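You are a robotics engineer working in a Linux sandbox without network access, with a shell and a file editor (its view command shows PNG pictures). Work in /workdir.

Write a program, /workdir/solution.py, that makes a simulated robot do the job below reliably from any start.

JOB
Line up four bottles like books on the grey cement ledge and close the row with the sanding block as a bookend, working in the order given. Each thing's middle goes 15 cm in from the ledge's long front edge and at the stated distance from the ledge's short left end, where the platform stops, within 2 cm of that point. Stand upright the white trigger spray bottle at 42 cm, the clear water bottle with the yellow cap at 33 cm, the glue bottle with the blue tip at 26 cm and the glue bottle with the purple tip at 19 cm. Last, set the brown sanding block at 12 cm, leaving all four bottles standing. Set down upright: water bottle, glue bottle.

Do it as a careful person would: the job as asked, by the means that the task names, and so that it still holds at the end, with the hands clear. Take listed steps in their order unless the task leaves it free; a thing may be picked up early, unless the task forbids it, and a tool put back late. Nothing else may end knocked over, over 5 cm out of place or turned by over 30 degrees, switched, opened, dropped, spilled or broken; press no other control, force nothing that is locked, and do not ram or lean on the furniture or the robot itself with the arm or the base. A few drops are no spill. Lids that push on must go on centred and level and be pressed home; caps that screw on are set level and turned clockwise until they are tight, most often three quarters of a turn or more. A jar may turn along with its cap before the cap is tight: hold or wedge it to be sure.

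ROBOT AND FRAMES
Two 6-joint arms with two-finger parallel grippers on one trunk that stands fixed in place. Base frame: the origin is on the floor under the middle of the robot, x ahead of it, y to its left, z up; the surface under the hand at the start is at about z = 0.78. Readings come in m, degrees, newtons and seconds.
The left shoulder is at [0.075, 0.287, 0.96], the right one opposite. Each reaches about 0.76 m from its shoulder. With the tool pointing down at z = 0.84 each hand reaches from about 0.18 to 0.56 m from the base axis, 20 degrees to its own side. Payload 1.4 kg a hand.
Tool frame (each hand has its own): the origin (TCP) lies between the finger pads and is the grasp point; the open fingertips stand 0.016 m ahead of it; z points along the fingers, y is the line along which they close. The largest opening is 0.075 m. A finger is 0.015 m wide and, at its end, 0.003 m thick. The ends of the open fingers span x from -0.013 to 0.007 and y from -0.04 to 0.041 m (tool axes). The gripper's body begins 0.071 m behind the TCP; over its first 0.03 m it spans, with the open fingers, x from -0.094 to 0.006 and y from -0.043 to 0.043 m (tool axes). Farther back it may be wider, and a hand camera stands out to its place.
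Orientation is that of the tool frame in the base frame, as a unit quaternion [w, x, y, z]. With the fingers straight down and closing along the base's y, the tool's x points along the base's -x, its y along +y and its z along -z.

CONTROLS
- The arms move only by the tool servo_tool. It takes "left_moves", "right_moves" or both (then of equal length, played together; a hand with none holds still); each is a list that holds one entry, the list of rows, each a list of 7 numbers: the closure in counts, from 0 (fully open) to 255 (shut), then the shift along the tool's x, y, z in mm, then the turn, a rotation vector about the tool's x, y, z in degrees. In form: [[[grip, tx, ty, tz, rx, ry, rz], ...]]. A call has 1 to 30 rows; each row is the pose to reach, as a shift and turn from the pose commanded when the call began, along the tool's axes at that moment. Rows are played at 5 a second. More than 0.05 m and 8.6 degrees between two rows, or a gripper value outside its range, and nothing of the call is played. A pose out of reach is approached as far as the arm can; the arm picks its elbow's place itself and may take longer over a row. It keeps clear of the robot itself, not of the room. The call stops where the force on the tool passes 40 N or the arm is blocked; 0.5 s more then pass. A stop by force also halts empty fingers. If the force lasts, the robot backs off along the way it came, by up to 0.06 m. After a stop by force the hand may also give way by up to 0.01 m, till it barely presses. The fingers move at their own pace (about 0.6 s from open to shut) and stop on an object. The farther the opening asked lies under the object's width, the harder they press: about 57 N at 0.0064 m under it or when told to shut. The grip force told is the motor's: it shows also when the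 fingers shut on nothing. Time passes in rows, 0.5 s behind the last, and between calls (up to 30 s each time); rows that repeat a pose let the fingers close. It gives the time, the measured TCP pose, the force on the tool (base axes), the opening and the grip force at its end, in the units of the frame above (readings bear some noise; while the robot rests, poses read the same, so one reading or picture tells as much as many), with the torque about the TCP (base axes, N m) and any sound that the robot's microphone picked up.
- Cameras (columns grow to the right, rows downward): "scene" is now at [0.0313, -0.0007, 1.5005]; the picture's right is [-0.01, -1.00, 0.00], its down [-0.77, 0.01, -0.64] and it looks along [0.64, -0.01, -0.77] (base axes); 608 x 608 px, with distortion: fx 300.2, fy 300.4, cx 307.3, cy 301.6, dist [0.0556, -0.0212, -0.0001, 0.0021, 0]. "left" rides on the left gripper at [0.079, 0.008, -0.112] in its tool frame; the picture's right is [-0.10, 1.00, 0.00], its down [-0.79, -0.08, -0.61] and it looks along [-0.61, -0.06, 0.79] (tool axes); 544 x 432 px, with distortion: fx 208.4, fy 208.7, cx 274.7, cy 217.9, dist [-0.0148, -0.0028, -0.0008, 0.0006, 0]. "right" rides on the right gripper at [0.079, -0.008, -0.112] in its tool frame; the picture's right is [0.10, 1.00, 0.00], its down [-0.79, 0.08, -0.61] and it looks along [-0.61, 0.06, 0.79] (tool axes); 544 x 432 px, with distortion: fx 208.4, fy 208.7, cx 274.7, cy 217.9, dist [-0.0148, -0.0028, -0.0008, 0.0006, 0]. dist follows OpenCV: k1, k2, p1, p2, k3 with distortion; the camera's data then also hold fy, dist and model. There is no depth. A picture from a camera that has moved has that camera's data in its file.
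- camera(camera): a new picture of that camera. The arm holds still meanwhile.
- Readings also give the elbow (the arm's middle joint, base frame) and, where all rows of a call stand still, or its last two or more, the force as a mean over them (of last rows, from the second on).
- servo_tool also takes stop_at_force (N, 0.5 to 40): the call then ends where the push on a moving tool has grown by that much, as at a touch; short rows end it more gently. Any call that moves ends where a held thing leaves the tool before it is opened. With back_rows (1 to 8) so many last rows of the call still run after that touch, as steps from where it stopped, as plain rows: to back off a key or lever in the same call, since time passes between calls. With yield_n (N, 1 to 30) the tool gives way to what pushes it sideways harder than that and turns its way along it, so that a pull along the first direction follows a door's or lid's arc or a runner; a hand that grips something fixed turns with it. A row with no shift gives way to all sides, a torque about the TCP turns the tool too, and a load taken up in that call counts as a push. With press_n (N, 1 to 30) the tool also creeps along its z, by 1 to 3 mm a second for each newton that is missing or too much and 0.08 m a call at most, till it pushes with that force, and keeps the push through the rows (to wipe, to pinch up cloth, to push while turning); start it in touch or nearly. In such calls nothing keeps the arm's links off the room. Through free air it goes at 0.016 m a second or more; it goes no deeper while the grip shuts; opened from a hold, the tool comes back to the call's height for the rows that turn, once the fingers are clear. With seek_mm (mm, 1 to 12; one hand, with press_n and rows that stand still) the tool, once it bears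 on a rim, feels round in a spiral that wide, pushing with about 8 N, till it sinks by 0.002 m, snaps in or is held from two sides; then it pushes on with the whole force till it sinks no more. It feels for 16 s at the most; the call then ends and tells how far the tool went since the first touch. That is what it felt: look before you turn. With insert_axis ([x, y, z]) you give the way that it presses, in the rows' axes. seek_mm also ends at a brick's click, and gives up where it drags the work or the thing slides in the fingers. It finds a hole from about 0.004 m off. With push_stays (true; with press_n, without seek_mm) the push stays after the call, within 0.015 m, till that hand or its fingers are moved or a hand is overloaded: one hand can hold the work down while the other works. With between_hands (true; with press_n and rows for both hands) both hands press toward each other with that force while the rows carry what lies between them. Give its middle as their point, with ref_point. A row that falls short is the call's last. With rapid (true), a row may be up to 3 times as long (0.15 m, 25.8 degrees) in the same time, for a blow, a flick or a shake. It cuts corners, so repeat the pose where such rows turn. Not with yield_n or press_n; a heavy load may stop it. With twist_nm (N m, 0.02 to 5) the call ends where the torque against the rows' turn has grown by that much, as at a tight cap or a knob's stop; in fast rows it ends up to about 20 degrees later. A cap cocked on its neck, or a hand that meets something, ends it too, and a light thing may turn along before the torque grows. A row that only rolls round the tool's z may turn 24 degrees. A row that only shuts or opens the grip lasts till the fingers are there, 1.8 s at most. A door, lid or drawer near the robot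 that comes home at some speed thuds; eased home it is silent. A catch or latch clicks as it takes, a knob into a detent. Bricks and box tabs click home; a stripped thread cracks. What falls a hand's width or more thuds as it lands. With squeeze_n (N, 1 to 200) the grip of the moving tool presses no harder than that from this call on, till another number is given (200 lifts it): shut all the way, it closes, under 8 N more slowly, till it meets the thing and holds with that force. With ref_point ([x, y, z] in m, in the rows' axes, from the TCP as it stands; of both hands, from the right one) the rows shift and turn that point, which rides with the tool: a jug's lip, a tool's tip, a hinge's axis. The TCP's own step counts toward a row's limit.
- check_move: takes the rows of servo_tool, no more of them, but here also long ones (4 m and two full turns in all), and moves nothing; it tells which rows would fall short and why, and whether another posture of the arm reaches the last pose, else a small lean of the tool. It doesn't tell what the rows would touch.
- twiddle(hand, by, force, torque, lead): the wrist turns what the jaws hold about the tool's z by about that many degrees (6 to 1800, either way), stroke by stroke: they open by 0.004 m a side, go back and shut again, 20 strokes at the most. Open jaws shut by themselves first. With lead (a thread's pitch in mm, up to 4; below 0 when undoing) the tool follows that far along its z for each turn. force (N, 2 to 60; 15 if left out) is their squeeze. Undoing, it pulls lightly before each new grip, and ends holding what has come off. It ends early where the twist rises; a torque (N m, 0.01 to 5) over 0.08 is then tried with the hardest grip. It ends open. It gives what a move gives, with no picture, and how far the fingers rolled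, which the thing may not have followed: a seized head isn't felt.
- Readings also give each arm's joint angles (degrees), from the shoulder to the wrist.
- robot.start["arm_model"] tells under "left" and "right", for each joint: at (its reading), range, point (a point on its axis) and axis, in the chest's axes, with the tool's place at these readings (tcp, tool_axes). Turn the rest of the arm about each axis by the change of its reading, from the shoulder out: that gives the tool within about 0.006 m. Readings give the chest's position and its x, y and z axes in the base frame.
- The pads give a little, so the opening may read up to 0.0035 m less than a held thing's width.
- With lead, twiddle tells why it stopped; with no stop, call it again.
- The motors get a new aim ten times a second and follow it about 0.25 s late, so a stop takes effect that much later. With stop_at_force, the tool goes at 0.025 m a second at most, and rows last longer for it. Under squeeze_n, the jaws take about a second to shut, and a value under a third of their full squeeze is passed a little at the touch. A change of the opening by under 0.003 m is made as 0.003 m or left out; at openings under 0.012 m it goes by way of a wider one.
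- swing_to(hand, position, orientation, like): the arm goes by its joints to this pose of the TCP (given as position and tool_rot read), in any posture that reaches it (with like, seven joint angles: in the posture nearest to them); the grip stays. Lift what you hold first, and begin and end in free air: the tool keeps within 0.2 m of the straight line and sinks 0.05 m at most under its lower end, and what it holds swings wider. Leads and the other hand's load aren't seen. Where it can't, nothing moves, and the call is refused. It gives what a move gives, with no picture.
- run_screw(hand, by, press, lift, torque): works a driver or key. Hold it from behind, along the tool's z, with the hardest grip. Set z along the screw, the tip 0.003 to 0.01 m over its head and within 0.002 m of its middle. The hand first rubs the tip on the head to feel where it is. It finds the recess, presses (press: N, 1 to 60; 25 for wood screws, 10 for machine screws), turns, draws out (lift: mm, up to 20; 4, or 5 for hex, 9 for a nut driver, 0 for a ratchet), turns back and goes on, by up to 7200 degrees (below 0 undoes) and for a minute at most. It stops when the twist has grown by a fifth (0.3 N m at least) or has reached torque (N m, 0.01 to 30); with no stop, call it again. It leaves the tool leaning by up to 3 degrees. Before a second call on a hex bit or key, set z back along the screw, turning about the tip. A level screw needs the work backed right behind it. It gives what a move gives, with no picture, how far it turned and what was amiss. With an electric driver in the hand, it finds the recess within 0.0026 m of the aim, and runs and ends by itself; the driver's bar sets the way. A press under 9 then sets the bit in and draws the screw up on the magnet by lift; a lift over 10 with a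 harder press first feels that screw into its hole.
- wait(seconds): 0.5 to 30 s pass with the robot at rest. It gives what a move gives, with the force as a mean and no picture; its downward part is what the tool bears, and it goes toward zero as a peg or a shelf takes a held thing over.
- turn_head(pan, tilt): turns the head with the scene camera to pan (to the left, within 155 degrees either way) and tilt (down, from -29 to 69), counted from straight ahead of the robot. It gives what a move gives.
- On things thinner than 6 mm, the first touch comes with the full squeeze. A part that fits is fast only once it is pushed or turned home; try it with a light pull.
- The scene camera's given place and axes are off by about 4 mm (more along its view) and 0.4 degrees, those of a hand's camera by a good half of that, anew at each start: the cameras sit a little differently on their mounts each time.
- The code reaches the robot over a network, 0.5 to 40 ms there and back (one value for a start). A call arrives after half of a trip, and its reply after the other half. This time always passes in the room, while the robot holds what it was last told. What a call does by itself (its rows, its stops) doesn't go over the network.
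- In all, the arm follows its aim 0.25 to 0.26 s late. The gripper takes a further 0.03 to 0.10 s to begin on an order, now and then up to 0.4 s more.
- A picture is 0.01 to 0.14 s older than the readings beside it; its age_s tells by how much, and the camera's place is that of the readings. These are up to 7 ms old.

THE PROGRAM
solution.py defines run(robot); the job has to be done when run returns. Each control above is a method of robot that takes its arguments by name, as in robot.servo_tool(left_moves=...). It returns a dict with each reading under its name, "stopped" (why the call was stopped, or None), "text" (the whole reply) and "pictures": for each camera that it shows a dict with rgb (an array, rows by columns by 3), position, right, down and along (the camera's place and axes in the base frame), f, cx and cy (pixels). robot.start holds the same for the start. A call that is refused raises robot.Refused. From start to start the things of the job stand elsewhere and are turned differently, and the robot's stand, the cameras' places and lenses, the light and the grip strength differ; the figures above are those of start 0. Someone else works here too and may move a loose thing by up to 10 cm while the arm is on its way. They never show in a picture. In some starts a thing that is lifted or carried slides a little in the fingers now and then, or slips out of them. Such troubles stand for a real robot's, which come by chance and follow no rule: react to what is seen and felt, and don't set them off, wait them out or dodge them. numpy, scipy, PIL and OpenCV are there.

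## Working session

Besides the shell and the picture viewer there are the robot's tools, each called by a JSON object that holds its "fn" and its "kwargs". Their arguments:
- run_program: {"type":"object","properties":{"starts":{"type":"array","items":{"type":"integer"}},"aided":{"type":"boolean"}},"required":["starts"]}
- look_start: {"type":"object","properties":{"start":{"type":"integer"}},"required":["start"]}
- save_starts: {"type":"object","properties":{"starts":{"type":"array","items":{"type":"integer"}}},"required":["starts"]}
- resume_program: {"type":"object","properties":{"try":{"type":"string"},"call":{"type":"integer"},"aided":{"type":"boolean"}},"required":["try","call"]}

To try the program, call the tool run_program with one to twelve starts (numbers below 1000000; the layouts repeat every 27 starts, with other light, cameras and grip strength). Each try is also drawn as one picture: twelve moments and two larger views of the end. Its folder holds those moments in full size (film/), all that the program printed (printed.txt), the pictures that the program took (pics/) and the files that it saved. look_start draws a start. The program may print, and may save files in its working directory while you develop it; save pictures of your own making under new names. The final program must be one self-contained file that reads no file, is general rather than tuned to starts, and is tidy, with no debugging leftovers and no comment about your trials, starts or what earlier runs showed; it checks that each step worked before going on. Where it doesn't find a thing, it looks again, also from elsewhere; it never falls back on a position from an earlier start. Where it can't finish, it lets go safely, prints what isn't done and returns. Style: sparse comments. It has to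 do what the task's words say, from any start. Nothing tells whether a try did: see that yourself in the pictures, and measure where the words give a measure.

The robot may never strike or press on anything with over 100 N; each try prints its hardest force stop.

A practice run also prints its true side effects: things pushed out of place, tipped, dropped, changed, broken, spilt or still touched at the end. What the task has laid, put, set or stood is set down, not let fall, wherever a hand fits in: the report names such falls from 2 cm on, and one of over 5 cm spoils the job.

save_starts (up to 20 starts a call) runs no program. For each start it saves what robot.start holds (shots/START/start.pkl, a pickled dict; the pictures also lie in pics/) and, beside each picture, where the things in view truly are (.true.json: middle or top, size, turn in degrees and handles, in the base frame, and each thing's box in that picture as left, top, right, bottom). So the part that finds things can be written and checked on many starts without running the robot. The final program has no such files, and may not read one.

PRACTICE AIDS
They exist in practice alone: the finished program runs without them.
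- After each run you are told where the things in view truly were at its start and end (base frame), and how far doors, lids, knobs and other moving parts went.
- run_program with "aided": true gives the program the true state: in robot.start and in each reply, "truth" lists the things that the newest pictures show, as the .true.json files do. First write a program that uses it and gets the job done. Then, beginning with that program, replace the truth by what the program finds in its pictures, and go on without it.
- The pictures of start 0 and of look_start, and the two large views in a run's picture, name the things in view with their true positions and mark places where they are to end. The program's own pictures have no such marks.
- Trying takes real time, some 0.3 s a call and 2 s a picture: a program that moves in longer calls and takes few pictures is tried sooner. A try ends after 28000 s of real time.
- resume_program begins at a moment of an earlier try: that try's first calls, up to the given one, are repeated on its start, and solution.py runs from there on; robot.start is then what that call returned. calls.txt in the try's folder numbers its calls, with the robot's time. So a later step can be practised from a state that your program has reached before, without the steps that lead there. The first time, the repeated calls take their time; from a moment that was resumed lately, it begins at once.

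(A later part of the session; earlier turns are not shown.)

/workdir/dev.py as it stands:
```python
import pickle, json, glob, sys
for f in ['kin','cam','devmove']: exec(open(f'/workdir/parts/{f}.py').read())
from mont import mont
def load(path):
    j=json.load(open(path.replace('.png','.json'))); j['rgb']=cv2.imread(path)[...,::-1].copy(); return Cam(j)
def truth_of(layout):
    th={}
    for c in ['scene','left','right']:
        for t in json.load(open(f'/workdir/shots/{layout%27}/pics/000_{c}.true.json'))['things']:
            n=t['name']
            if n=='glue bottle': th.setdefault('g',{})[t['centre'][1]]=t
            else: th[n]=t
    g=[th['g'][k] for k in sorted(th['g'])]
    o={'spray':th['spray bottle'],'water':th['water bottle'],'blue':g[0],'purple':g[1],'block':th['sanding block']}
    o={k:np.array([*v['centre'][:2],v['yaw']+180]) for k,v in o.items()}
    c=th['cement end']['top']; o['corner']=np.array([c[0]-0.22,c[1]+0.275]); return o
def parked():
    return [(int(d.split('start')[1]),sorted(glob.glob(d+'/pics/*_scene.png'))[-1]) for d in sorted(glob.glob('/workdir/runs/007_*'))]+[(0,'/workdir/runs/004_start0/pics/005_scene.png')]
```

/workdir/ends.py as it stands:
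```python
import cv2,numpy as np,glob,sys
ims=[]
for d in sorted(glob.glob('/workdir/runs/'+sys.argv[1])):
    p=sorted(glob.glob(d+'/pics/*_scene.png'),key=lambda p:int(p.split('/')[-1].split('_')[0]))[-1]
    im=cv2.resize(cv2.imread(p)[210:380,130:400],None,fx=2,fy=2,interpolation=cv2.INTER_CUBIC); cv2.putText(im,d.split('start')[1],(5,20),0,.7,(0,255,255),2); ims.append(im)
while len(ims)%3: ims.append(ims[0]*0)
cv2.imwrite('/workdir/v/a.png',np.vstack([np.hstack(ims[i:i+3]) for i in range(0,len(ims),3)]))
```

```bash
cd /workdir && sed -n 800,1180p solution.py
```

```text
    def resync(self, lead):
        p, axes = self.calibration.tool(self.joints)
        self.pose = np.r_[p, np.degrees([np.arctan2(-axes[0, 1], axes[1, 1]), np.arctan2(-axes[2, 0], -axes[2, 2])])]
        self.wanted, self.command = self.joints, self.joints + lead

    def miss(self):
        return self.calibration.tool(self.joints)[0] - self.pose[:3]

    def grips(self, hold):
        return abs(self.width - hold.width) < 0.008

    def balls(self):
        p, axes = self.calibration.tool(self.joints)
        arm = posture(self.hand, p, axes)[2]
        centres, radii = arm_balls(p, axes, arm, self.width)
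        return np.vstack([centres, np.linspace(BASE[self.hand], arm[-1], 8)]), np.r_[radii + 0.004, [0.05] * 8]

    def look(self):
        return self.calibration.level(View(self.robot.camera(camera=self.hand)['pictures'][self.hand]), self.width)

    def send(self, poses):
        """Plays the poses as rows; any change of load, trim or calibration is blended in. False if it was cut short."""
        joints = self.calibration.joints_for(np.vstack([self.pose, poses]))
        fade = np.linspace(1, 0, len(joints))[:, None]
        joints += fade * (self.wanted - joints[0])
        lead = self.trim + self.load * sag(self.hand, joints)
        for k, step in enumerate(np.diff(joints, axis=0, prepend=joints[:1])):
            self.sense = np.clip(self.sense + step / 0.25, -1, 1)
            lead[k] += DRAG * self.sense
        commands = joints + lead + fade * (self.command - joints[0] - lead[0])
        p, axes = tool_at(self.hand, commands)
        turns = Rotation.from_matrix(np.swapaxes(axes[:-1], 1, 2) @ axes[1:]).magnitude()
        parts = int(max(np.linalg.norm(np.diff(p, axis=0), axis=1).max() / 0.045, np.degrees(turns.max()) / 8)) + 1
        commands = np.concatenate([np.linspace(a, b, parts + 1)[1:] for a, b in zip(commands, commands[1:])])
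        for piece in np.array_split(commands, (len(commands) + 29) // 30):
            p, axes = tool_at(self.hand, np.vstack([self.command, piece]))
            rows = np.c_[np.full(len(piece), round(255 * (1 - self.opening / 0.075))), (p[1:] - p[0]) @ axes[0] * 1000,
                         Rotation.from_matrix(axes[0].T @ axes[1:]).as_rotvec(degrees=True)]
            reply = self.robot.servo_tool(**{self.hand + '_moves': [rows.round(3).tolist()]})
            self.note(reply)
            self.command, self.stopped = piece[-1], reply['stopped']
            if self.stopped:
                self.load = 0.0
                self.resync(0)
                return False
        self.pose, self.wanted = poses[-1].copy(), joints[-1]
        if any('out of reach' in key for key in reply) and np.linalg.norm(self.miss()) > 0.03:
            self.stopped = 'out of reach'
            self.resync(lead[-1])
        return not self.stopped

    def stay(self, rows=2):
        return self.send(np.tile(self.pose, (rows, 1)))

    def follow(self, path, step=0.036, turn=6.5):
        path = np.vstack([self.pose, path])
        change = np.diff(path, axis=0)
        clock = np.r_[0, np.cumsum(np.maximum(np.linalg.norm(change[:, :3], axis=1) / step,
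                                              np.linalg.norm(change[:, 3:], axis=1) / turn) + 1e-6)]
        marks = np.linspace(0, clock[-1], int(clock[-1] / 26) + 2)
        for a, b in zip(marks, marks[1:]):
            n = np.arange(int(b - a) + 3)
            pace = np.cumsum(np.minimum(np.minimum(n + 1, len(n) - n), 3))
            times = a + (b - a) * pace / pace[-1]
            if not self.send(np.stack([np.interp(times, clock, v) for v in path.T], -1)):
                return False
        return True

    def bear(self):
        """Learns from the joints' lag what the hand carries, and makes up for it."""
        for _ in range(5):
            give = sag(self.hand, self.joints)
            more = np.clip((self.wanted - self.joints) @ give / (give @ give + 0.02), -self.load, 2)
            if abs(more) < 0.3 or self.load + more > 12:
                break
            self.load += more
            if not self.stay(3):
                return False
        return self.settle()

    def settle(self, tries=3):
        """Takes up what lag is left, unless it is so large that something must be in the way."""
        for _ in range(tries):
            lag, miss = self.calibration.joints_for(self.pose) - self.joints, np.linalg.norm(self.miss())
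            if miss < 0.002 and np.abs(lag).max() < 0.8 or miss > 0.03:
                break
            lag = self.wanted - self.joints
            sense = np.clip(self.sense + lag / 0.4, -1, 1)
            self.trim = np.clip(self.trim + 0.7 * lag - 0.5 * DRAG * (sense - self.sense), -2.5, 2.5)
            self.sense = sense
            if not self.stay():
                return False
        return np.linalg.norm(self.miss()) < 0.008

    def open(self, opening):
        self.opening = opening
        return self.stay(1)

    def way_to(self, room, target):
        """A free way for the empty hand, high up where it can be."""
        def cost(poses):
            return room.arm_cost(self.hand, poses, self.opening) + np.clip((TOP + 0.31 - poses[..., 2]) / 0.1, 0, 1.5)

        allowed = max(BAD, cost(np.stack([self.pose, target])).max() + 5)
        for rise in (0.08, 0.14, 0.0, 0.2, 0.05, 0.12):
            knots = np.linspace(self.pose, target, 6)
            knots[1:-1, 2] = np.minimum(knots[1:-1, 2] + rise, TOP + 0.37)
            path, costs = route(cost, knots, np.array([0.05, 0.05, 0.04, 18, 14]), 90, 14)
            if costs.max() < allowed:
                return path
        raise Trouble(f'no free way for the {self.hand} hand')


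# ---------------------------------------------------------------- the job

# The nozzle faces the robot and the glue bottles stand edge-on; the block is longer than its place, so the row gives a little.
YAW = {'spray': 180, 'water': 0, 'blue': 0, 'purple': 0, 'block': 90}
YIELD = {'spray': 0.003, 'water': 0.003, 'blue': 0.005, 'purple': 0.01, 'block': -0.004}
LEDGE = np.array([[0, -0.9], [0.45, 0]])
LOOKOUTS = [('left', [0.4, 0.36, 1.12, -45, 51]), ('right', [0.4, -0.36, 1.12, 45, 51]),
            ('left', [0.3, 0.15, 1.12, -25, 33]), ('right', [0.3, -0.15, 1.12, 25, 33])]


class Job:
    def __init__(self, robot):
        self.robot = robot
        self.arms = {hand: Arm(robot, hand) for hand in BASE}
        self.room = self.planner = self.levelling = self.holding = self.standing = self.missed = None
        self.sharp, self.placings, self.failures = set(), dict.fromkeys(ROW, 0), 0

    def overview(self):
        view = View(self.robot.camera(camera='scene')['pictures']['scene'])
        for arm in self.arms.values():
            view.hide(*arm.balls())
        if self.levelling is None:
            self.levelling = Rotation.from_rotvec(view.misalignment(0.5)[0]).as_matrix()
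        view.axes = self.levelling @ view.axes
        return view

    def begin(self):
        for hand, arm in self.arms.items():
            x, y, z = arm.pose[:3] + [0, 0.06 * np.sign(BASE[hand][1]), 0.01]
            way = [[x, y, z, 0, 10], [x, y, max(z, TOP + 0.22), 0, 18], [x, y, TOP + 0.35, 0, 42], PARK[hand]]
            if not (arm.open(0.02) and arm.follow(way, 0.03)):
                raise Trouble(f'the {hand} hand was stopped')
            arm.open(0.075)
            arm.settle()
            arm.look()
        for pan, tilt in (0, 53), (0, 53), (12, 58), (-12, 48):
            self.robot.turn_head(pan=pan, tilt=tilt)
            self.levelling = None
            corner = self.overview().corner()
            if corner is not None:
                break
        else:
            raise Trouble("the ledge's corner wasn't found")
        self.room = Room(corner, {}, Clutter(corner))
        self.planner = Planner({n: np.r_[corner + [ROW_DEPTH, -ROW[n] - YIELD[n]], YAW[n]] for n in ROW})

    def search(self, view, name):
        pose, quality = view.search(name, *self.room.corner + LEDGE)
        if quality > 0.25:
            self.room.things[name] = pose
            self.sharp.add(name)

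    def search_near(self, view, name):
        """Looks around where a thing was, and forgets it if it isn't there. A round tip shows no turn, so the known one is kept."""
        old = self.room.things.pop(name)
        pose, quality = view.search(name, *np.clip(old[:2] + [[-0.13], [0.13]], *self.room.corner + LEDGE), strict=False)
        if quality > 0.25:
            self.room.things[name] = np.r_[pose[:2], old[2] if SOLID[name].round else pose[2]]

    def look_around(self, scene):
        """Looks with the hands' cameras for what is missing, in places that the scene picture doesn't show."""
        best = {name: 0.2 for name in ROW if name not in self.room.things}
        self.sharp -= set(best)
        for hand, lookout in LOOKOUTS:
            self.travel(self.arms[hand], np.array(lookout, float))
            view = self.arms[hand].look()
            for name in best:
                pose, quality = view.search(name, *self.room.corner + LEDGE)
                if quality > best[name] and not scene.shows(self.room.having({name: pose}), name):
                    best[name], self.room.things[name] = quality, pose
            self.travel(self.arms[hand], PARK[hand])

    def update(self, view):
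        """Follows the things in a scene picture; gives those that are not where they were."""
        moved = []
        for name, old in list(self.room.things.items()):
            if view.shows(self.room, name):
                pose, quality, _ = view.track(name, old, [0.01, 0.01, 4, 0])
                if quality > 0.25:
                    self.room.things[name] = pose[:3]
                    self.sharp.add(name)
                else:
                    self.search_near(view, name)
                if name not in self.room.things or np.linalg.norm((self.room.things[name] - old)[:2]) > 0.012:
                    moved.append(name)
        return moved

    def survey(self):
        for attempt in range(2):
            view = self.overview()
            self.update(view)
            if self.missed in self.room.things and not view.shows(self.room, self.missed):
                self.search_near(view, self.missed)
            for name in ROW:
                if name not in self.room.things:
                    self.search(view, name)
            self.room.clutter.update(view, self.room.things)
            if len(self.room.things) == len(ROW):
                return
        self.look_around(view)

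    def error(self, name):
        if name not in self.room.things:
            return np.inf
        return np.linalg.norm(self.room.things[name][:2] - self.planner.goals[name][:2])

    def undone(self):
        """What is still to be set, in order. A thing is set right before the next one's turn; later only if it must be."""
        todo = []
        for k, name in enumerate(ROW):
            settled = self.placings[name] > 2 or any(self.placings[later] for later in list(ROW)[k + 1:])
            if not self.placings[name] or self.error(name) > (0.014 if settled else 0.009):
                todo.append(name)
        return todo

    def travel(self, arm, target):
        for _ in range(3):
            if arm.follow(arm.way_to(self.room, target)):
                return
        raise Trouble(f'the {arm.hand} hand was stopped: {arm.stopped}')

    def aim(self, arm, name):
        """How far from its known place the hand's camera finds the thing, across its line of sight; None if it isn't there."""
        view, things = arm.look(), self.room.things
        marks = {n: view.bearing(n, things[n]) for n in things if n == name or view.shows(self.room, n)}
        if marks[name] is None:
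            return None
        arm.calibration.sight(view, [mark for n, mark in marks.items() if mark and n in self.sharp])
        ray, reach = view.axes @ marks[name][0], marks[name][1] - view.p
        return ray * (reach @ ray) - reach

    def approach(self, arm, name, way):
        """Follows the way to the thing, with a look before the last stretch. False if anything has been moved."""
        last = max((np.linalg.norm(way[:, :3] - way[-1, :3], axis=1) < 0.11).argmax(), 1)
        if not arm.follow(way[:last]) or self.update(self.overview()):
            return False
        view = arm.look()
        if view.shows(self.room, name) and view.bearing(name, self.room.things[name]) is None and not self.failures:
            return False
        if not arm.follow(way[last:], 0.025):
            return False
        arm.settle()
        return not self.update(self.overview())

    def take(self, arm, move):
        """Goes in by steps, looking before each, and closes the fingers on the thing. False if it was not to be had."""
        name, hold = move.name, move.hold
        for here, there in (hold.way, 0.028), (0.028, 0):
            off = self.aim(arm, name)
            if off is None or np.linalg.norm(off) > (0.01 if name in self.sharp and not self.failures else 0.03):
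                return False
            grasp = grasp_pose(hold, *self.room.things[name][:2], move.path[0, 2]) + np.r_[off, 0, 0]
            if not (arm.follow(backed_off(grasp, here), 0.006, 2) and arm.settle(2)):
                return False
            if not (arm.follow(backed_off(grasp, there), 0.012) and np.linalg.norm(arm.miss()) < 0.011):
                return False
        return arm.settle(2) and arm.open(0) and arm.grips(hold)

    def bring(self, arm, move):
        """Lifts the thing just clear, carries it, and sets it down. False if it got away."""
        name, hold, free = move.name, move.hold, self.room.without(move.name)
        self.standing = arm.pose[2], arm.trim
        up = np.array([0, 0, LIFT + arm.pose[2] - TOP - hold.z, 0, 0])

        def poses(path):
            return grasp_pose(hold, *np.moveaxis(path, -1, 0)) + up

        def cost(path):
            return free.arm_cost(arm.hand, poses(path), hold.width) + free.thing_cost(name, path - [0, 0, move.turn])

        def held():
            return not arm.stopped and arm.grips(hold)

        knots = np.stack([np.interp(np.linspace(0, 1, 8), np.linspace(0, 1, len(move.path)), v) for v in move.path.T], -1)
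        knots[0, :2] = self.room.things[name][:2]
        path = route(cost, knots, np.array([0.012, 0.012, 8]) * min(1, len(move.path) / 6))[0]
        arm.load = SOLID[name].weight
        for step in (lambda: arm.follow(arm.pose + [0, 0, LIFT, 0, 0], 0.004), arm.bear,
                     lambda: arm.follow(poses(path), 0.014, 5), arm.settle):
            step()
            if not held():
                break
        arrived = held()
        self.set_down(arm, move)
        return arrived and held()

    def set_down(self, arm, move):
        height, trim = self.standing
        if arm.grips(move.hold):
            arm.follow(np.r_[arm.pose[:2], height, arm.pose[3:]], 0.004)
        arm.trim, arm.load = trim, 0.0
        if arm.grips(move.hold) and not arm.stopped:
            arm.send(np.linspace(arm.pose, arm.pose - [0, 0, 0.002, 0, 0], 6))
        place = arm.pose[:2] + move.hold.back * about_z(arm.pose[3])[:2, 0]
        self.room.things[move.name] = np.r_[place, arm.pose[3] - move.turn]

    def withdraw(self, arm, hold):
        arm.open(hold.opening)
        arm.follow(backed_off(arm.pose, hold.way), 0.015)
        self.travel(arm, PARK[arm.hand])

    def carry(self, move):
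        arm, hold = self.arms[move.hand], move.hold
        arm.open(hold.opening)
        way = arm.way_to(self.room, backed_off(grasp_pose(hold, *move.path[0]), hold.way))
        if self.approach(arm, move.name, way) and self.take(arm, move):
            self.failures, self.missed, self.holding = 0, None, move
            if not self.bring(arm, move):
                print(f'The {TITLE[move.name]} ' + ('was set down early.' if arm.grips(hold) else 'slipped out of the fingers.'))
            elif np.allclose(move.path[-1, :2], self.planner.goals[move.name][:2]):
                self.placings[move.name] += 1
            self.holding = None
            self.withdraw(arm, hold)
        else:
            self.failures, self.missed = self.failures + 1, move.name
            print(f'The {TITLE[move.name]} was not taken; looking again.')
            arm.open(hold.opening)
            reached = np.linalg.norm(way[:, :3] - arm.pose[:3], axis=1).argmin()
            if not arm.follow(way[reached::-1], 0.02):
                self.travel(arm, PARK[arm.hand])
            if self.failures > 1:
                self.planner.shun(move)

    def work(self):
        self.begin()
        for _ in range(30):
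            self.survey()
            todo = self.undone()
            if not todo:
                return
            lost = [name for name in todo if name not in self.room.things]
            if lost:
                raise Trouble(f"the {TITLE[lost[0]]} wasn't found standing on the ledge")
            move = self.planner.next_move(self.room, todo)
            if move is None:
                self.planner = Planner(self.planner.goals)
                move = self.planner.next_move(self.room, todo)
            if move is None:
                raise Trouble(f'no way was found to bring the {TITLE[todo[0]]}')
            self.carry(move)
        raise Trouble('too many tries')

    def give_up(self):
        """Sets down what is held, right where it is, and takes the hands away."""
        if self.holding:
            arm, hold = self.arms[self.holding.hand], self.holding.hold
            self.set_down(arm, self.holding)
            self.withdraw(arm, hold)
        for hand, arm in self.arms.items():
            if self.room and np.linalg.norm(arm.pose[:3] - PARK[hand][:3]) > 0.03:
                arm.open(0.075)
                self.travel(arm, PARK[hand])


def run(robot):
    job = Job(robot)
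    for step in job.work, job.give_up:
        try:
            step()
            break
        except Exception as trouble:
            print('Stopped:', trouble)
    left = job.undone() if job.planner else list(ROW)
    print('Not done: ' + ', '.join(TITLE[name] for name in left) if left else 'The row is complete.')
```

{"fn": "run_program", "kwargs": {"starts": [2000,2005,2010,2015,2018,2024], "aided": false}}

```text
start 2000: the program ran to its end; ended at 406 s after 282 calls; force stops 0; side effects: none; picture: runs/025_start2000/film.png
truly, at the start (base frame, m): spray bottle middle [0.498, -0.167, 0.915], turned -90.0 degrees; cement end top [0.56, 0.08, 0.78], turned -90.0 degrees; water bottle middle [0.598, -0.137, 0.886], turned 94.0 degrees; glue bottle middle [0.63, -0.01, 0.867], turned -90.0 degrees; glue bottle middle [0.63, 0.1, 0.867], turned -90.0 degrees; sanding block middle [0.413, 0.184, 0.795], turned -90.0 degrees; paint brush middle [0.48, -0.35, 0.788], turned 0.0 degrees; spray bottle trigger middle [0.498, -0.13, 1.005], turned to -0.0 degrees (shut 0.0, open 20.0); lid middle [0.598, -0.137, 0.99], turned 94.0 degrees; rubber stamp middle [0.66, -0.41, 0.819], turned -75.0 degrees
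truly, at the end (base frame, m): spray bottle middle [0.495, -0.067, 0.915], turned 0.0 degrees; cement end top [0.56, 0.08, 0.78], turned -90.0 degrees; water bottle middle [0.496, 0.026, 0.886], turned 20.0 degrees; glue bottle middle [0.494, 0.094, 0.868], turned 178.0 degrees; glue bottle middle [0.493, 0.156, 0.868], turned 172.0 degrees; sanding block middle [0.492, 0.241, 0.795], turned -91.0 degrees; paint brush middle [0.48, -0.35, 0.788], turned 0.0 degrees
truly, parts that move: spray bottle trigger turns from 0 (shut) to 20 (open) degrees: -0 at the start, -0 to -0 on the way, -0 at the end
The row is complete.

start 2005: the program ran to its end; ended at 401 s after 273 calls; force stops 0; side effects: none; picture: runs/025_start2005/film.png
truly, at the start (base frame, m): spray bottle middle [0.5, -0.173, 0.915], turned -90.0 degrees; cement end top [0.56, 0.08, 0.78], turned -90.0 degrees; water bottle middle [0.62, -0.12, 0.886], turned -90.0 degrees; glue bottle middle [0.63, -0.01, 0.867], turned -90.0 degrees; glue bottle middle [0.63, 0.1, 0.867], turned -90.0 degrees; sanding block middle [0.4, 0.066, 0.795], turned -90.0 degrees; paint brush middle [0.48, -0.35, 0.788], turned 0.0 degrees; spray bottle trigger middle [0.5, -0.136, 1.005], turned to -0.0 degrees (shut 0.0, open 20.0); lid middle [0.62, -0.12, 0.99], turned -90.0 degrees; rubber stamp middle [0.66, -0.41, 0.819], turned -75.0 degrees
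truly, at the end (base frame, m): spray bottle middle [0.487, -0.064, 0.915], turned 0.0 degrees; cement end top [0.56, 0.08, 0.78], turned -90.0 degrees; water bottle middle [0.489, 0.033, 0.886], turned -147.0 degrees; glue bottle middle [0.49, 0.099, 0.868], turned -180.0 degrees; glue bottle middle [0.493, 0.165, 0.867], turned 175.0 degrees; sanding block middle [0.491, 0.242, 0.795], turned -90.0 degrees; paint brush middle [0.48, -0.35, 0.788], turned 0.0 degrees
truly, parts that move: spray bottle trigger turns from 0 (shut) to 20 (open) degrees: -0 at the start, -0 to -0 on the way, -0 at the end
The row is complete.

start 2010: the program ran to its end; ended at 349 s after 243 calls; force stops 0; side effects: none; picture: runs/025_start2010/film.png
truly, at the start (base frame, m): spray bottle middle [0.379, -0.144, 0.915], turned -90.0 degrees; cement end top [0.51, 0.13, 0.78], turned -90.0 degrees; water bottle middle [0.561, -0.096, 0.886], turned -88.0 degrees; glue bottle middle [0.58, 0.04, 0.867], turned -90.0 degrees; glue bottle middle [0.58, 0.15, 0.867], turned -90.0 degrees; sanding block middle [0.329, 0.251, 0.795], turned -90.0 degrees; paint brush middle [0.43, -0.3, 0.788], turned 0.0 degrees; spray bottle trigger middle [0.379, -0.107, 1.005], turned to -0.0 degrees (shut 0.0, open 20.0); rubber stamp middle [0.61, -0.36, 0.819], turned -75.0 degrees; lid middle [0.561, -0.096, 0.99], turned -88.0 degrees
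truly, at the end (base frame, m): spray bottle middle [0.439, -0.019, 0.915], turned -1.0 degrees; cement end top [0.51, 0.13, 0.78], turned -90.0 degrees; water bottle middle [0.445, 0.065, 0.886], turned -133.0 degrees; glue bottle middle [0.439, 0.14, 0.867], turned -179.0 degrees; glue bottle middle [0.444, 0.209, 0.868], turned -13.0 degrees; sanding block middle [0.442, 0.289, 0.795], turned -91.0 degrees; paint brush middle [0.43, -0.3, 0.788], turned 0.0 degrees; lid middle [0.445, 0.065, 0.99], turned -133.0 degrees
truly, parts that move: spray bottle trigger turns from 0 (shut) to 20 (open) degrees: -0 at the start, -0 to -0 on the way, -0 at the end
The spray bottle slipped out of the fingers.
The blue-tipped glue bottle slipped out of the fingers.
The row is complete.

start 2015: the program ran to its end; ended at 391 s after 258 calls; force stops 0; side effects: none; picture: runs/025_start2015/film.png
truly, at the start (base frame, m): spray bottle middle [0.486, -0.26, 0.915], turned -90.0 degrees; cement end top [0.56, 0.08, 0.78], turned -90.0 degrees; water bottle middle [0.609, -0.128, 0.886], turned 2.0 degrees; glue bottle middle [0.63, -0.01, 0.867], turned -90.0 degrees; glue bottle middle [0.63, 0.1, 0.867], turned -90.0 degrees; sanding block middle [0.412, 0.134, 0.795], turned -90.0 degrees; spray bottle trigger middle [0.486, -0.223, 1.005], turned to -0.0 degrees (shut 0.0, open 20.0); paint brush middle [0.48, -0.35, 0.788], turned 0.0 degrees; lid middle [0.609, -0.128, 0.99], turned 2.0 degrees; rubber stamp middle [0.66, -0.41, 0.819], turned -75.0 degrees
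truly, at the end (base frame, m): spray bottle middle [0.492, -0.066, 0.915], turned 0.0 degrees; cement end top [0.56, 0.08, 0.78], turned -90.0 degrees; water bottle middle [0.493, 0.02, 0.886], turned -72.0 degrees; glue bottle middle [0.492, 0.094, 0.868], turned -180.0 degrees; glue bottle middle [0.492, 0.162, 0.868], turned 175.0 degrees; sanding block middle [0.489, 0.238, 0.795], turned -90.0 degrees; paint brush middle [0.48, -0.35, 0.788], turned 0.0 degrees
truly, parts that move: spray bottle trigger turns from 0 (shut) to 20 (open) degrees: -0 at the start, -0 to -0 on the way, -0 at the end
The row is complete.

start 2018: the program ran to its end; ended at 473 s after 336 calls; force stops 0; side effects: none; picture: runs/025_start2018/film.png
truly, at the start (base frame, m): spray bottle middle [0.566, -0.218, 0.915], turned -90.0 degrees; cement end top [0.61, 0.08, 0.78], turned -90.0 degrees; water bottle middle [0.67, -0.12, 0.886], turned -90.0 degrees; glue bottle middle [0.68, -0.01, 0.867], turned -90.0 degrees; glue bottle middle [0.68, 0.1, 0.867], turned -90.0 degrees; sanding block middle [0.436, 0.131, 0.795], turned -90.0 degrees; paint brush middle [0.53, -0.35, 0.788], turned 0.0 degrees; spray bottle trigger middle [0.566, -0.181, 1.005], turned to -0.0 degrees (shut 0.0, open 20.0)
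truly, at the end (base frame, m): spray bottle middle [0.539, -0.064, 0.915], turned 1.0 degrees; cement end top [0.61, 0.08, 0.78], turned -90.0 degrees; water bottle middle [0.538, 0.029, 0.886], turned -149.0 degrees; glue bottle middle [0.54, 0.099, 0.868], turned -172.0 degrees; glue bottle middle [0.54, 0.166, 0.867], turned 175.0 degrees; sanding block middle [0.545, 0.242, 0.795], turned -91.0 degrees; paint brush middle [0.53, -0.35, 0.788], turned 0.0 degrees
truly, parts that move: spray bottle trigger turns from 0 (shut) to 20 (open) degrees: -0 at the start, -0 to -0 on the way, -0 at the end
The blue-tipped glue bottle slipped out of the fingers.
The row is complete.

start 2024: the program ran to its end; ended at 347 s after 237 calls; force stops 0; side effects: none; picture: runs/025_start2024/film.png
truly, at the start (base frame, m): spray bottle middle [0.451, -0.159, 0.915], turned -90.0 degrees; cement end top [0.56, 0.13, 0.78], turned -90.0 degrees; water bottle middle [0.6, -0.09, 0.886], turned -94.0 degrees; glue bottle middle [0.63, 0.04, 0.867], turned -90.0 degrees; glue bottle middle [0.63, 0.15, 0.867], turned -90.0 degrees; sanding block middle [0.384, 0.214, 0.795], turned -90.0 degrees; paint brush middle [0.48, -0.3, 0.788], turned 0.0 degrees; spray bottle trigger middle [0.451, -0.122, 1.005], turned to -0.0 degrees (shut 0.0, open 20.0); rubber stamp middle [0.66, -0.36, 0.819], turned -75.0 degrees; lid middle [0.6, -0.09, 0.99], turned -94.0 degrees
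truly, at the end (base frame, m): spray bottle middle [0.49, -0.018, 0.915], turned -1.0 degrees; cement end top [0.56, 0.13, 0.78], turned -90.0 degrees; water bottle middle [0.493, 0.074, 0.886], turned -125.0 degrees; glue bottle middle [0.494, 0.145, 0.867], turned 176.0 degrees; glue bottle middle [0.489, 0.209, 0.867], turned -10.0 degrees; sanding block middle [0.493, 0.291, 0.795], turned -90.0 degrees; paint brush middle [0.48, -0.3, 0.788], turned 0.0 degrees
truly, parts that move: spray bottle trigger turns from 0 (shut) to 20 (open) degrees: -0 at the start, -0 to -0 on the way, -0 at the end
The row is complete.
```

```bash
cd /workdir && cat meas.py && python meas.py <<'E'
2000 495 -67 496 26 494 94 493 156 492 241
2005 487 -64 489 33 490 99 493 165 491 242
2010 439 -19 445 65 439 140 444 209 442 289
2015 492 -66 493 20 492 94 492 162 489 238
2018 539 -64 538 29 540 99 540 166 545 242
2024 490 -18 493 74 494 145 489 209 493 291
E
python ends.py '025_*'; md5sum solution.py
```

```text
import sys,numpy as np
from dev import truth_of
D=[.42,.33,.26,.19,.12]
for l in sys.stdin:
    s,*v=l.split(); c=truth_of(int(s))['corner']; p=np.array(v,float).reshape(5,2)/1000
    e=np.linalg.norm(p-[c+[.15,-d] for d in D],axis=1)*1000; print(s,e.round().astype(int),'max',round(e.max()))
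2000 [5 6 4 9 6] max 9
2005 [3 8 4 3 7] max 8
2010 [ 4 11  5  7  4] max 11
2015 [2 6 2 4 3] max 6
2018 [1 4 4 1 9] max 9
2024 [3 3 4 6 7] max 7
eb4a7379b4e63a93dd0b05b08f461aba  solution.py
```

View /workdir/v/a.png

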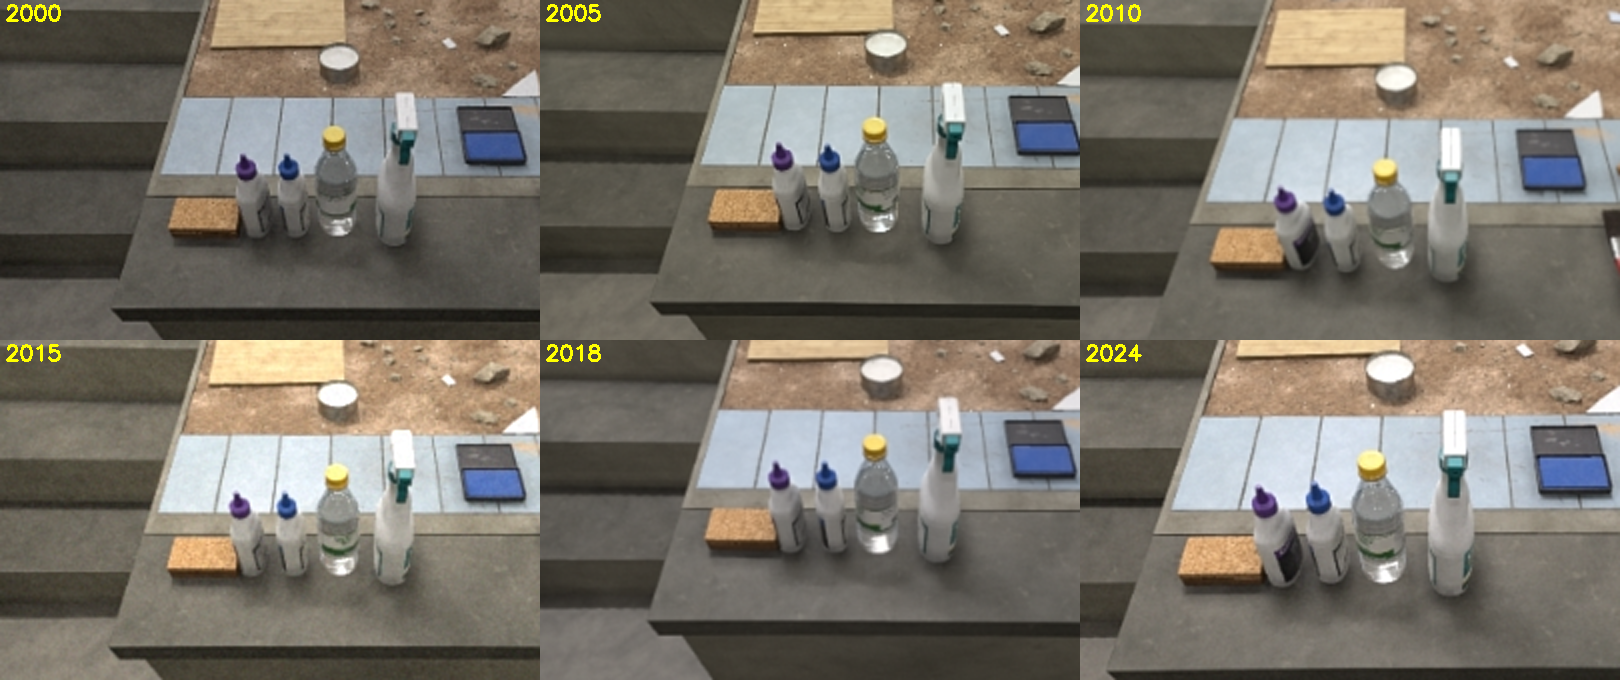

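{"fn": "run_program", "kwargs": {"starts": [3000,3003,3007,3011,3016,3021], "aided": false}}

```text
start 3000: the program ran to its end; ended at 422 s after 270 calls; force stops 0; side effects: none; picture: runs/026_start3000/film.png
truly, at the start (base frame, m): spray bottle middle [0.433, -0.307, 0.915], turned -90.0 degrees; cement end top [0.56, 0.03, 0.78], turned -90.0 degrees; water bottle middle [0.691, -0.183, 0.886], turned 91.0 degrees; glue bottle middle [0.63, -0.06, 0.867], turned -90.0 degrees; glue bottle middle [0.63, 0.05, 0.867], turned -90.0 degrees; sanding block middle [0.395, 0.09, 0.795], turned -90.0 degrees; spray bottle trigger middle [0.433, -0.27, 1.005], turned to -0.0 degrees (shut 0.0, open 20.0); paint brush middle [0.48, -0.4, 0.788], turned 0.0 degrees
truly, at the end (base frame, m): spray bottle middle [0.487, -0.118, 0.915], turned 0.0 degrees; water bottle middle [0.491, -0.025, 0.886], turned 62.0 degrees; glue bottle middle [0.494, 0.043, 0.867], turned 5.0 degrees; glue bottle middle [0.491, 0.108, 0.867], turned 175.0 degrees; sanding block middle [0.493, 0.19, 0.795], turned -90.0 degrees; paint brush middle [0.48, -0.4, 0.788], turned 0.0 degrees; spray bottle trigger middle [0.451, -0.118, 1.005], turned to -0.0 degrees (shut 0.0, open 20.0)
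truly, parts that move: spray bottle trigger turns from 0 (shut) to 20 (open) degrees: -0 at the start, -0 to -0 on the way, -0 at the end
The row is complete.

start 3003: the program ran to its end; ended at 405 s after 262 calls; force stops 0; side effects: none; picture: runs/026_start3003/film.png
truly, at the start (base frame, m): spray bottle middle [0.445, -0.207, 0.915], turned -90.0 degrees; cement end top [0.61, 0.13, 0.78], turned -90.0 degrees; water bottle middle [0.719, -0.067, 0.886], turned -2.0 degrees; glue bottle middle [0.68, 0.04, 0.867], turned -90.0 degrees; glue bottle middle [0.68, 0.15, 0.867], turned -90.0 degrees; sanding block middle [0.418, 0.055, 0.795], turned -90.0 degrees; spray bottle trigger middle [0.445, -0.17, 1.005], turned to -0.0 degrees (shut 0.0, open 20.0); paint brush middle [0.53, -0.3, 0.788], turned 0.0 degrees
truly, at the end (base frame, m): spray bottle middle [0.538, -0.013, 0.915], turned 0.0 degrees; water bottle middle [0.536, 0.081, 0.886], turned -44.0 degrees; glue bottle middle [0.537, 0.143, 0.867], turned 180.0 degrees; glue bottle middle [0.536, 0.208, 0.867], turned 170.0 degrees; sanding block middle [0.538, 0.289, 0.795], turned -89.0 degrees
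truly, parts that move: spray bottle trigger turns from 0 (shut) to 20 (open) degrees: -0 at the start, -0 to -0 on the way, -0 at the end
The row is complete.

start 3007: the program ran to its end; ended at 405 s after 276 calls; force stops 0; side effects: none; picture: runs/026_start3007/film.png
truly, at the start (base frame, m): spray bottle middle [0.522, -0.139, 0.915], turned -90.0 degrees; cement end top [0.56, 0.08, 0.78], turned -90.0 degrees; water bottle middle [0.62, -0.12, 0.886], turned -90.0 degrees; glue bottle middle [0.63, -0.01, 0.867], turned -90.0 degrees; glue bottle middle [0.63, 0.1, 0.867], turned -90.0 degrees; sanding block middle [0.395, 0.195, 0.795], turned -90.0 degrees; paint brush middle [0.48, -0.35, 0.788], turned 0.0 degrees; spray bottle trigger middle [0.522, -0.102, 1.005], turned to -0.0 degrees (shut 0.0, open 20.0); lid middle [0.62, -0.12, 0.99], turned -90.0 degrees; rubber stamp middle [0.66, -0.41, 0.819], turned -75.0 degrees
truly, at the end (base frame, m): spray bottle middle [0.483, -0.059, 0.915], turned 0.0 degrees; cement end top [0.56, 0.08, 0.78], turned -90.0 degrees; water bottle middle [0.489, 0.029, 0.886], turned -136.0 degrees; glue bottle middle [0.486, 0.096, 0.867], turned -179.0 degrees; glue bottle middle [0.489, 0.164, 0.867], turned -10.0 degrees; sanding block middle [0.492, 0.243, 0.795], turned -89.0 degrees; paint brush middle [0.48, -0.35, 0.788], turned 0.0 degrees
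truly, parts that move: spray bottle trigger turns from 0 (shut) to 20 (open) degrees: -0 at the start, -0 to -0 on the way, -0 at the end
The row is complete.

start 3011: the program ran to its end; ended at 391 s after 245 calls; force stops 0; side effects: none; picture: runs/026_start3011/film.png
truly, at the start (base frame, m): spray bottle middle [0.447, -0.158, 0.915], turned -90.0 degrees; cement end top [0.56, 0.08, 0.78], turned -90.0 degrees; water bottle middle [0.611, -0.097, 0.886], turned -89.0 degrees; glue bottle middle [0.63, -0.01, 0.867], turned -90.0 degrees; glue bottle middle [0.63, 0.1, 0.867], turned -90.0 degrees; sanding block middle [0.415, 0.163, 0.795], turned -90.0 degrees; spray bottle trigger middle [0.447, -0.121, 1.005], turned to -0.0 degrees (shut 0.0, open 20.0); paint brush middle [0.48, -0.35, 0.788], turned 0.0 degrees; lid middle [0.611, -0.097, 0.99], turned -89.0 degrees; rubber stamp middle [0.66, -0.41, 0.819], turned -75.0 degrees
truly, at the end (base frame, m): spray bottle middle [0.485, -0.064, 0.915], turned 1.0 degrees; cement end top [0.56, 0.08, 0.78], turned -90.0 degrees; water bottle middle [0.496, 0.031, 0.886], turned -164.0 degrees; glue bottle middle [0.49, 0.096, 0.867], turned 180.0 degrees; glue bottle middle [0.489, 0.161, 0.868], turned 175.0 degrees; sanding block middle [0.492, 0.242, 0.795], turned -90.0 degrees; paint brush middle [0.48, -0.35, 0.788], turned 0.0 degrees
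truly, parts that move: spray bottle trigger turns from 0 (shut) to 20 (open) degrees: -0 at the start, -0 to -0 on the way, -0 at the end
The row is complete.

start 3016: the program ran to its end; ended at 448 s after 293 calls; force stops 0; side effects: none; picture: runs/026_start3016/film.png
truly, at the start (base frame, m): spray bottle middle [0.502, -0.192, 0.915], turned -90.0 degrees; cement end top [0.56, 0.08, 0.78], turned -90.0 degrees; water bottle middle [0.603, -0.133, 0.886], turned -91.0 degrees; glue bottle middle [0.63, -0.01, 0.867], turned -90.0 degrees; glue bottle middle [0.63, 0.1, 0.867], turned -90.0 degrees; sanding block middle [0.399, 0.062, 0.795], turned -90.0 degrees; paint brush middle [0.48, -0.35, 0.788], turned 0.0 degrees; spray bottle trigger middle [0.502, -0.155, 1.005], turned to -0.0 degrees (shut 0.0, open 20.0); lid middle [0.603, -0.133, 0.99], turned -91.0 degrees
truly, at the end (base frame, m): spray bottle middle [0.488, -0.071, 0.915], turned -1.0 degrees; water bottle middle [0.49, 0.025, 0.886], turned -151.0 degrees; glue bottle middle [0.488, 0.09, 0.868], turned -179.0 degrees; glue bottle middle [0.487, 0.159, 0.867], turned -14.0 degrees; sanding block middle [0.488, 0.238, 0.795], turned -90.0 degrees; paint brush middle [0.48, -0.35, 0.788], turned 0.0 degrees
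truly, parts that move: spray bottle trigger turns from 0 (shut) to 20 (open) degrees: -0 at the start, -0 to -0 on the way, -0 at the end
The purple-tipped glue bottle slipped out of the fingers.
The row is complete.

start 3021: the program ran to its end; ended at 416 s after 270 calls; force stops 0; side effects: none; picture: runs/026_start3021/film.png
truly, at the start (base frame, m): spray bottle middle [0.433, -0.261, 0.915], turned -90.0 degrees; cement end top [0.56, 0.08, 0.78], turned -90.0 degrees; water bottle middle [0.636, -0.118, 0.886], turned -85.0 degrees; glue bottle middle [0.63, -0.01, 0.867], turned -90.0 degrees; glue bottle middle [0.63, 0.1, 0.867], turned -90.0 degrees; sanding block middle [0.412, 0.128, 0.795], turned -90.0 degrees; spray bottle trigger middle [0.433, -0.224, 1.005], turned to -0.0 degrees (shut 0.0, open 20.0); paint brush middle [0.48, -0.35, 0.788], turned 0.0 degrees; lid middle [0.636, -0.118, 0.99], turned -85.0 degrees; rubber stamp middle [0.66, -0.41, 0.819], turned -75.0 degrees
truly, at the end (base frame, m): spray bottle middle [0.488, -0.067, 0.915], turned 1.0 degrees; cement end top [0.56, 0.08, 0.78], turned -90.0 degrees; water bottle middle [0.494, 0.025, 0.886], turned -144.0 degrees; glue bottle middle [0.494, 0.093, 0.868], turned -180.0 degrees; glue bottle middle [0.49, 0.158, 0.867], turned -10.0 degrees; sanding block middle [0.494, 0.24, 0.795], turned -91.0 degrees; paint brush middle [0.48, -0.35, 0.788], turned 0.0 degrees
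truly, parts that move: spray bottle trigger turns from 0 (shut) to 20 (open) degrees: -0 at the start, -0 to -0 on the way, -0 at the end
The row is complete.
```

```bash
cd /workdir && python meas.py <<'E'
3000 487 -118 491 -25 494 43 491 108 493 190
3003 538 -13 536 81 537 143 536 208 538 289
3007 483 -59 489 29 486 96 489 164 492 243
3011 485 -64 496 31 490 96 489 161 492 242
3016 488 -71 490 25 488 90 487 159 488 238
3021 488 -67 494 25 494 93 490 158 494 240
E
python ends.py '026_*'; md5sum solution.py; cat runs/025_start2010/printed.txt; head -5 runs/025_start2010/calls.txt; python -m pyflakes solution.py 2>&1 | head
```

```text
3000 [4 1 4 7 6] max 7
3003 [3 7 4 8 4] max 8
3007 [9 4 4 1 8] max 9
3011 [5 8 1 4 7] max 8
3016 [6 0 5 7 4] max 7
3021 [3 4 4 7 6] max 7
eb4a7379b4e63a93dd0b05b08f461aba  solution.py
The spray bottle slipped out of the fingers.
The blue-tipped glue bottle slipped out of the fingers.
The row is complete.
1 1.4 s servo_tool
2 5.2 s servo_tool
3 6.2 s servo_tool
4 7.2 s servo_tool
5 7.2 s camera
python3.13: No module named pyflakes
```

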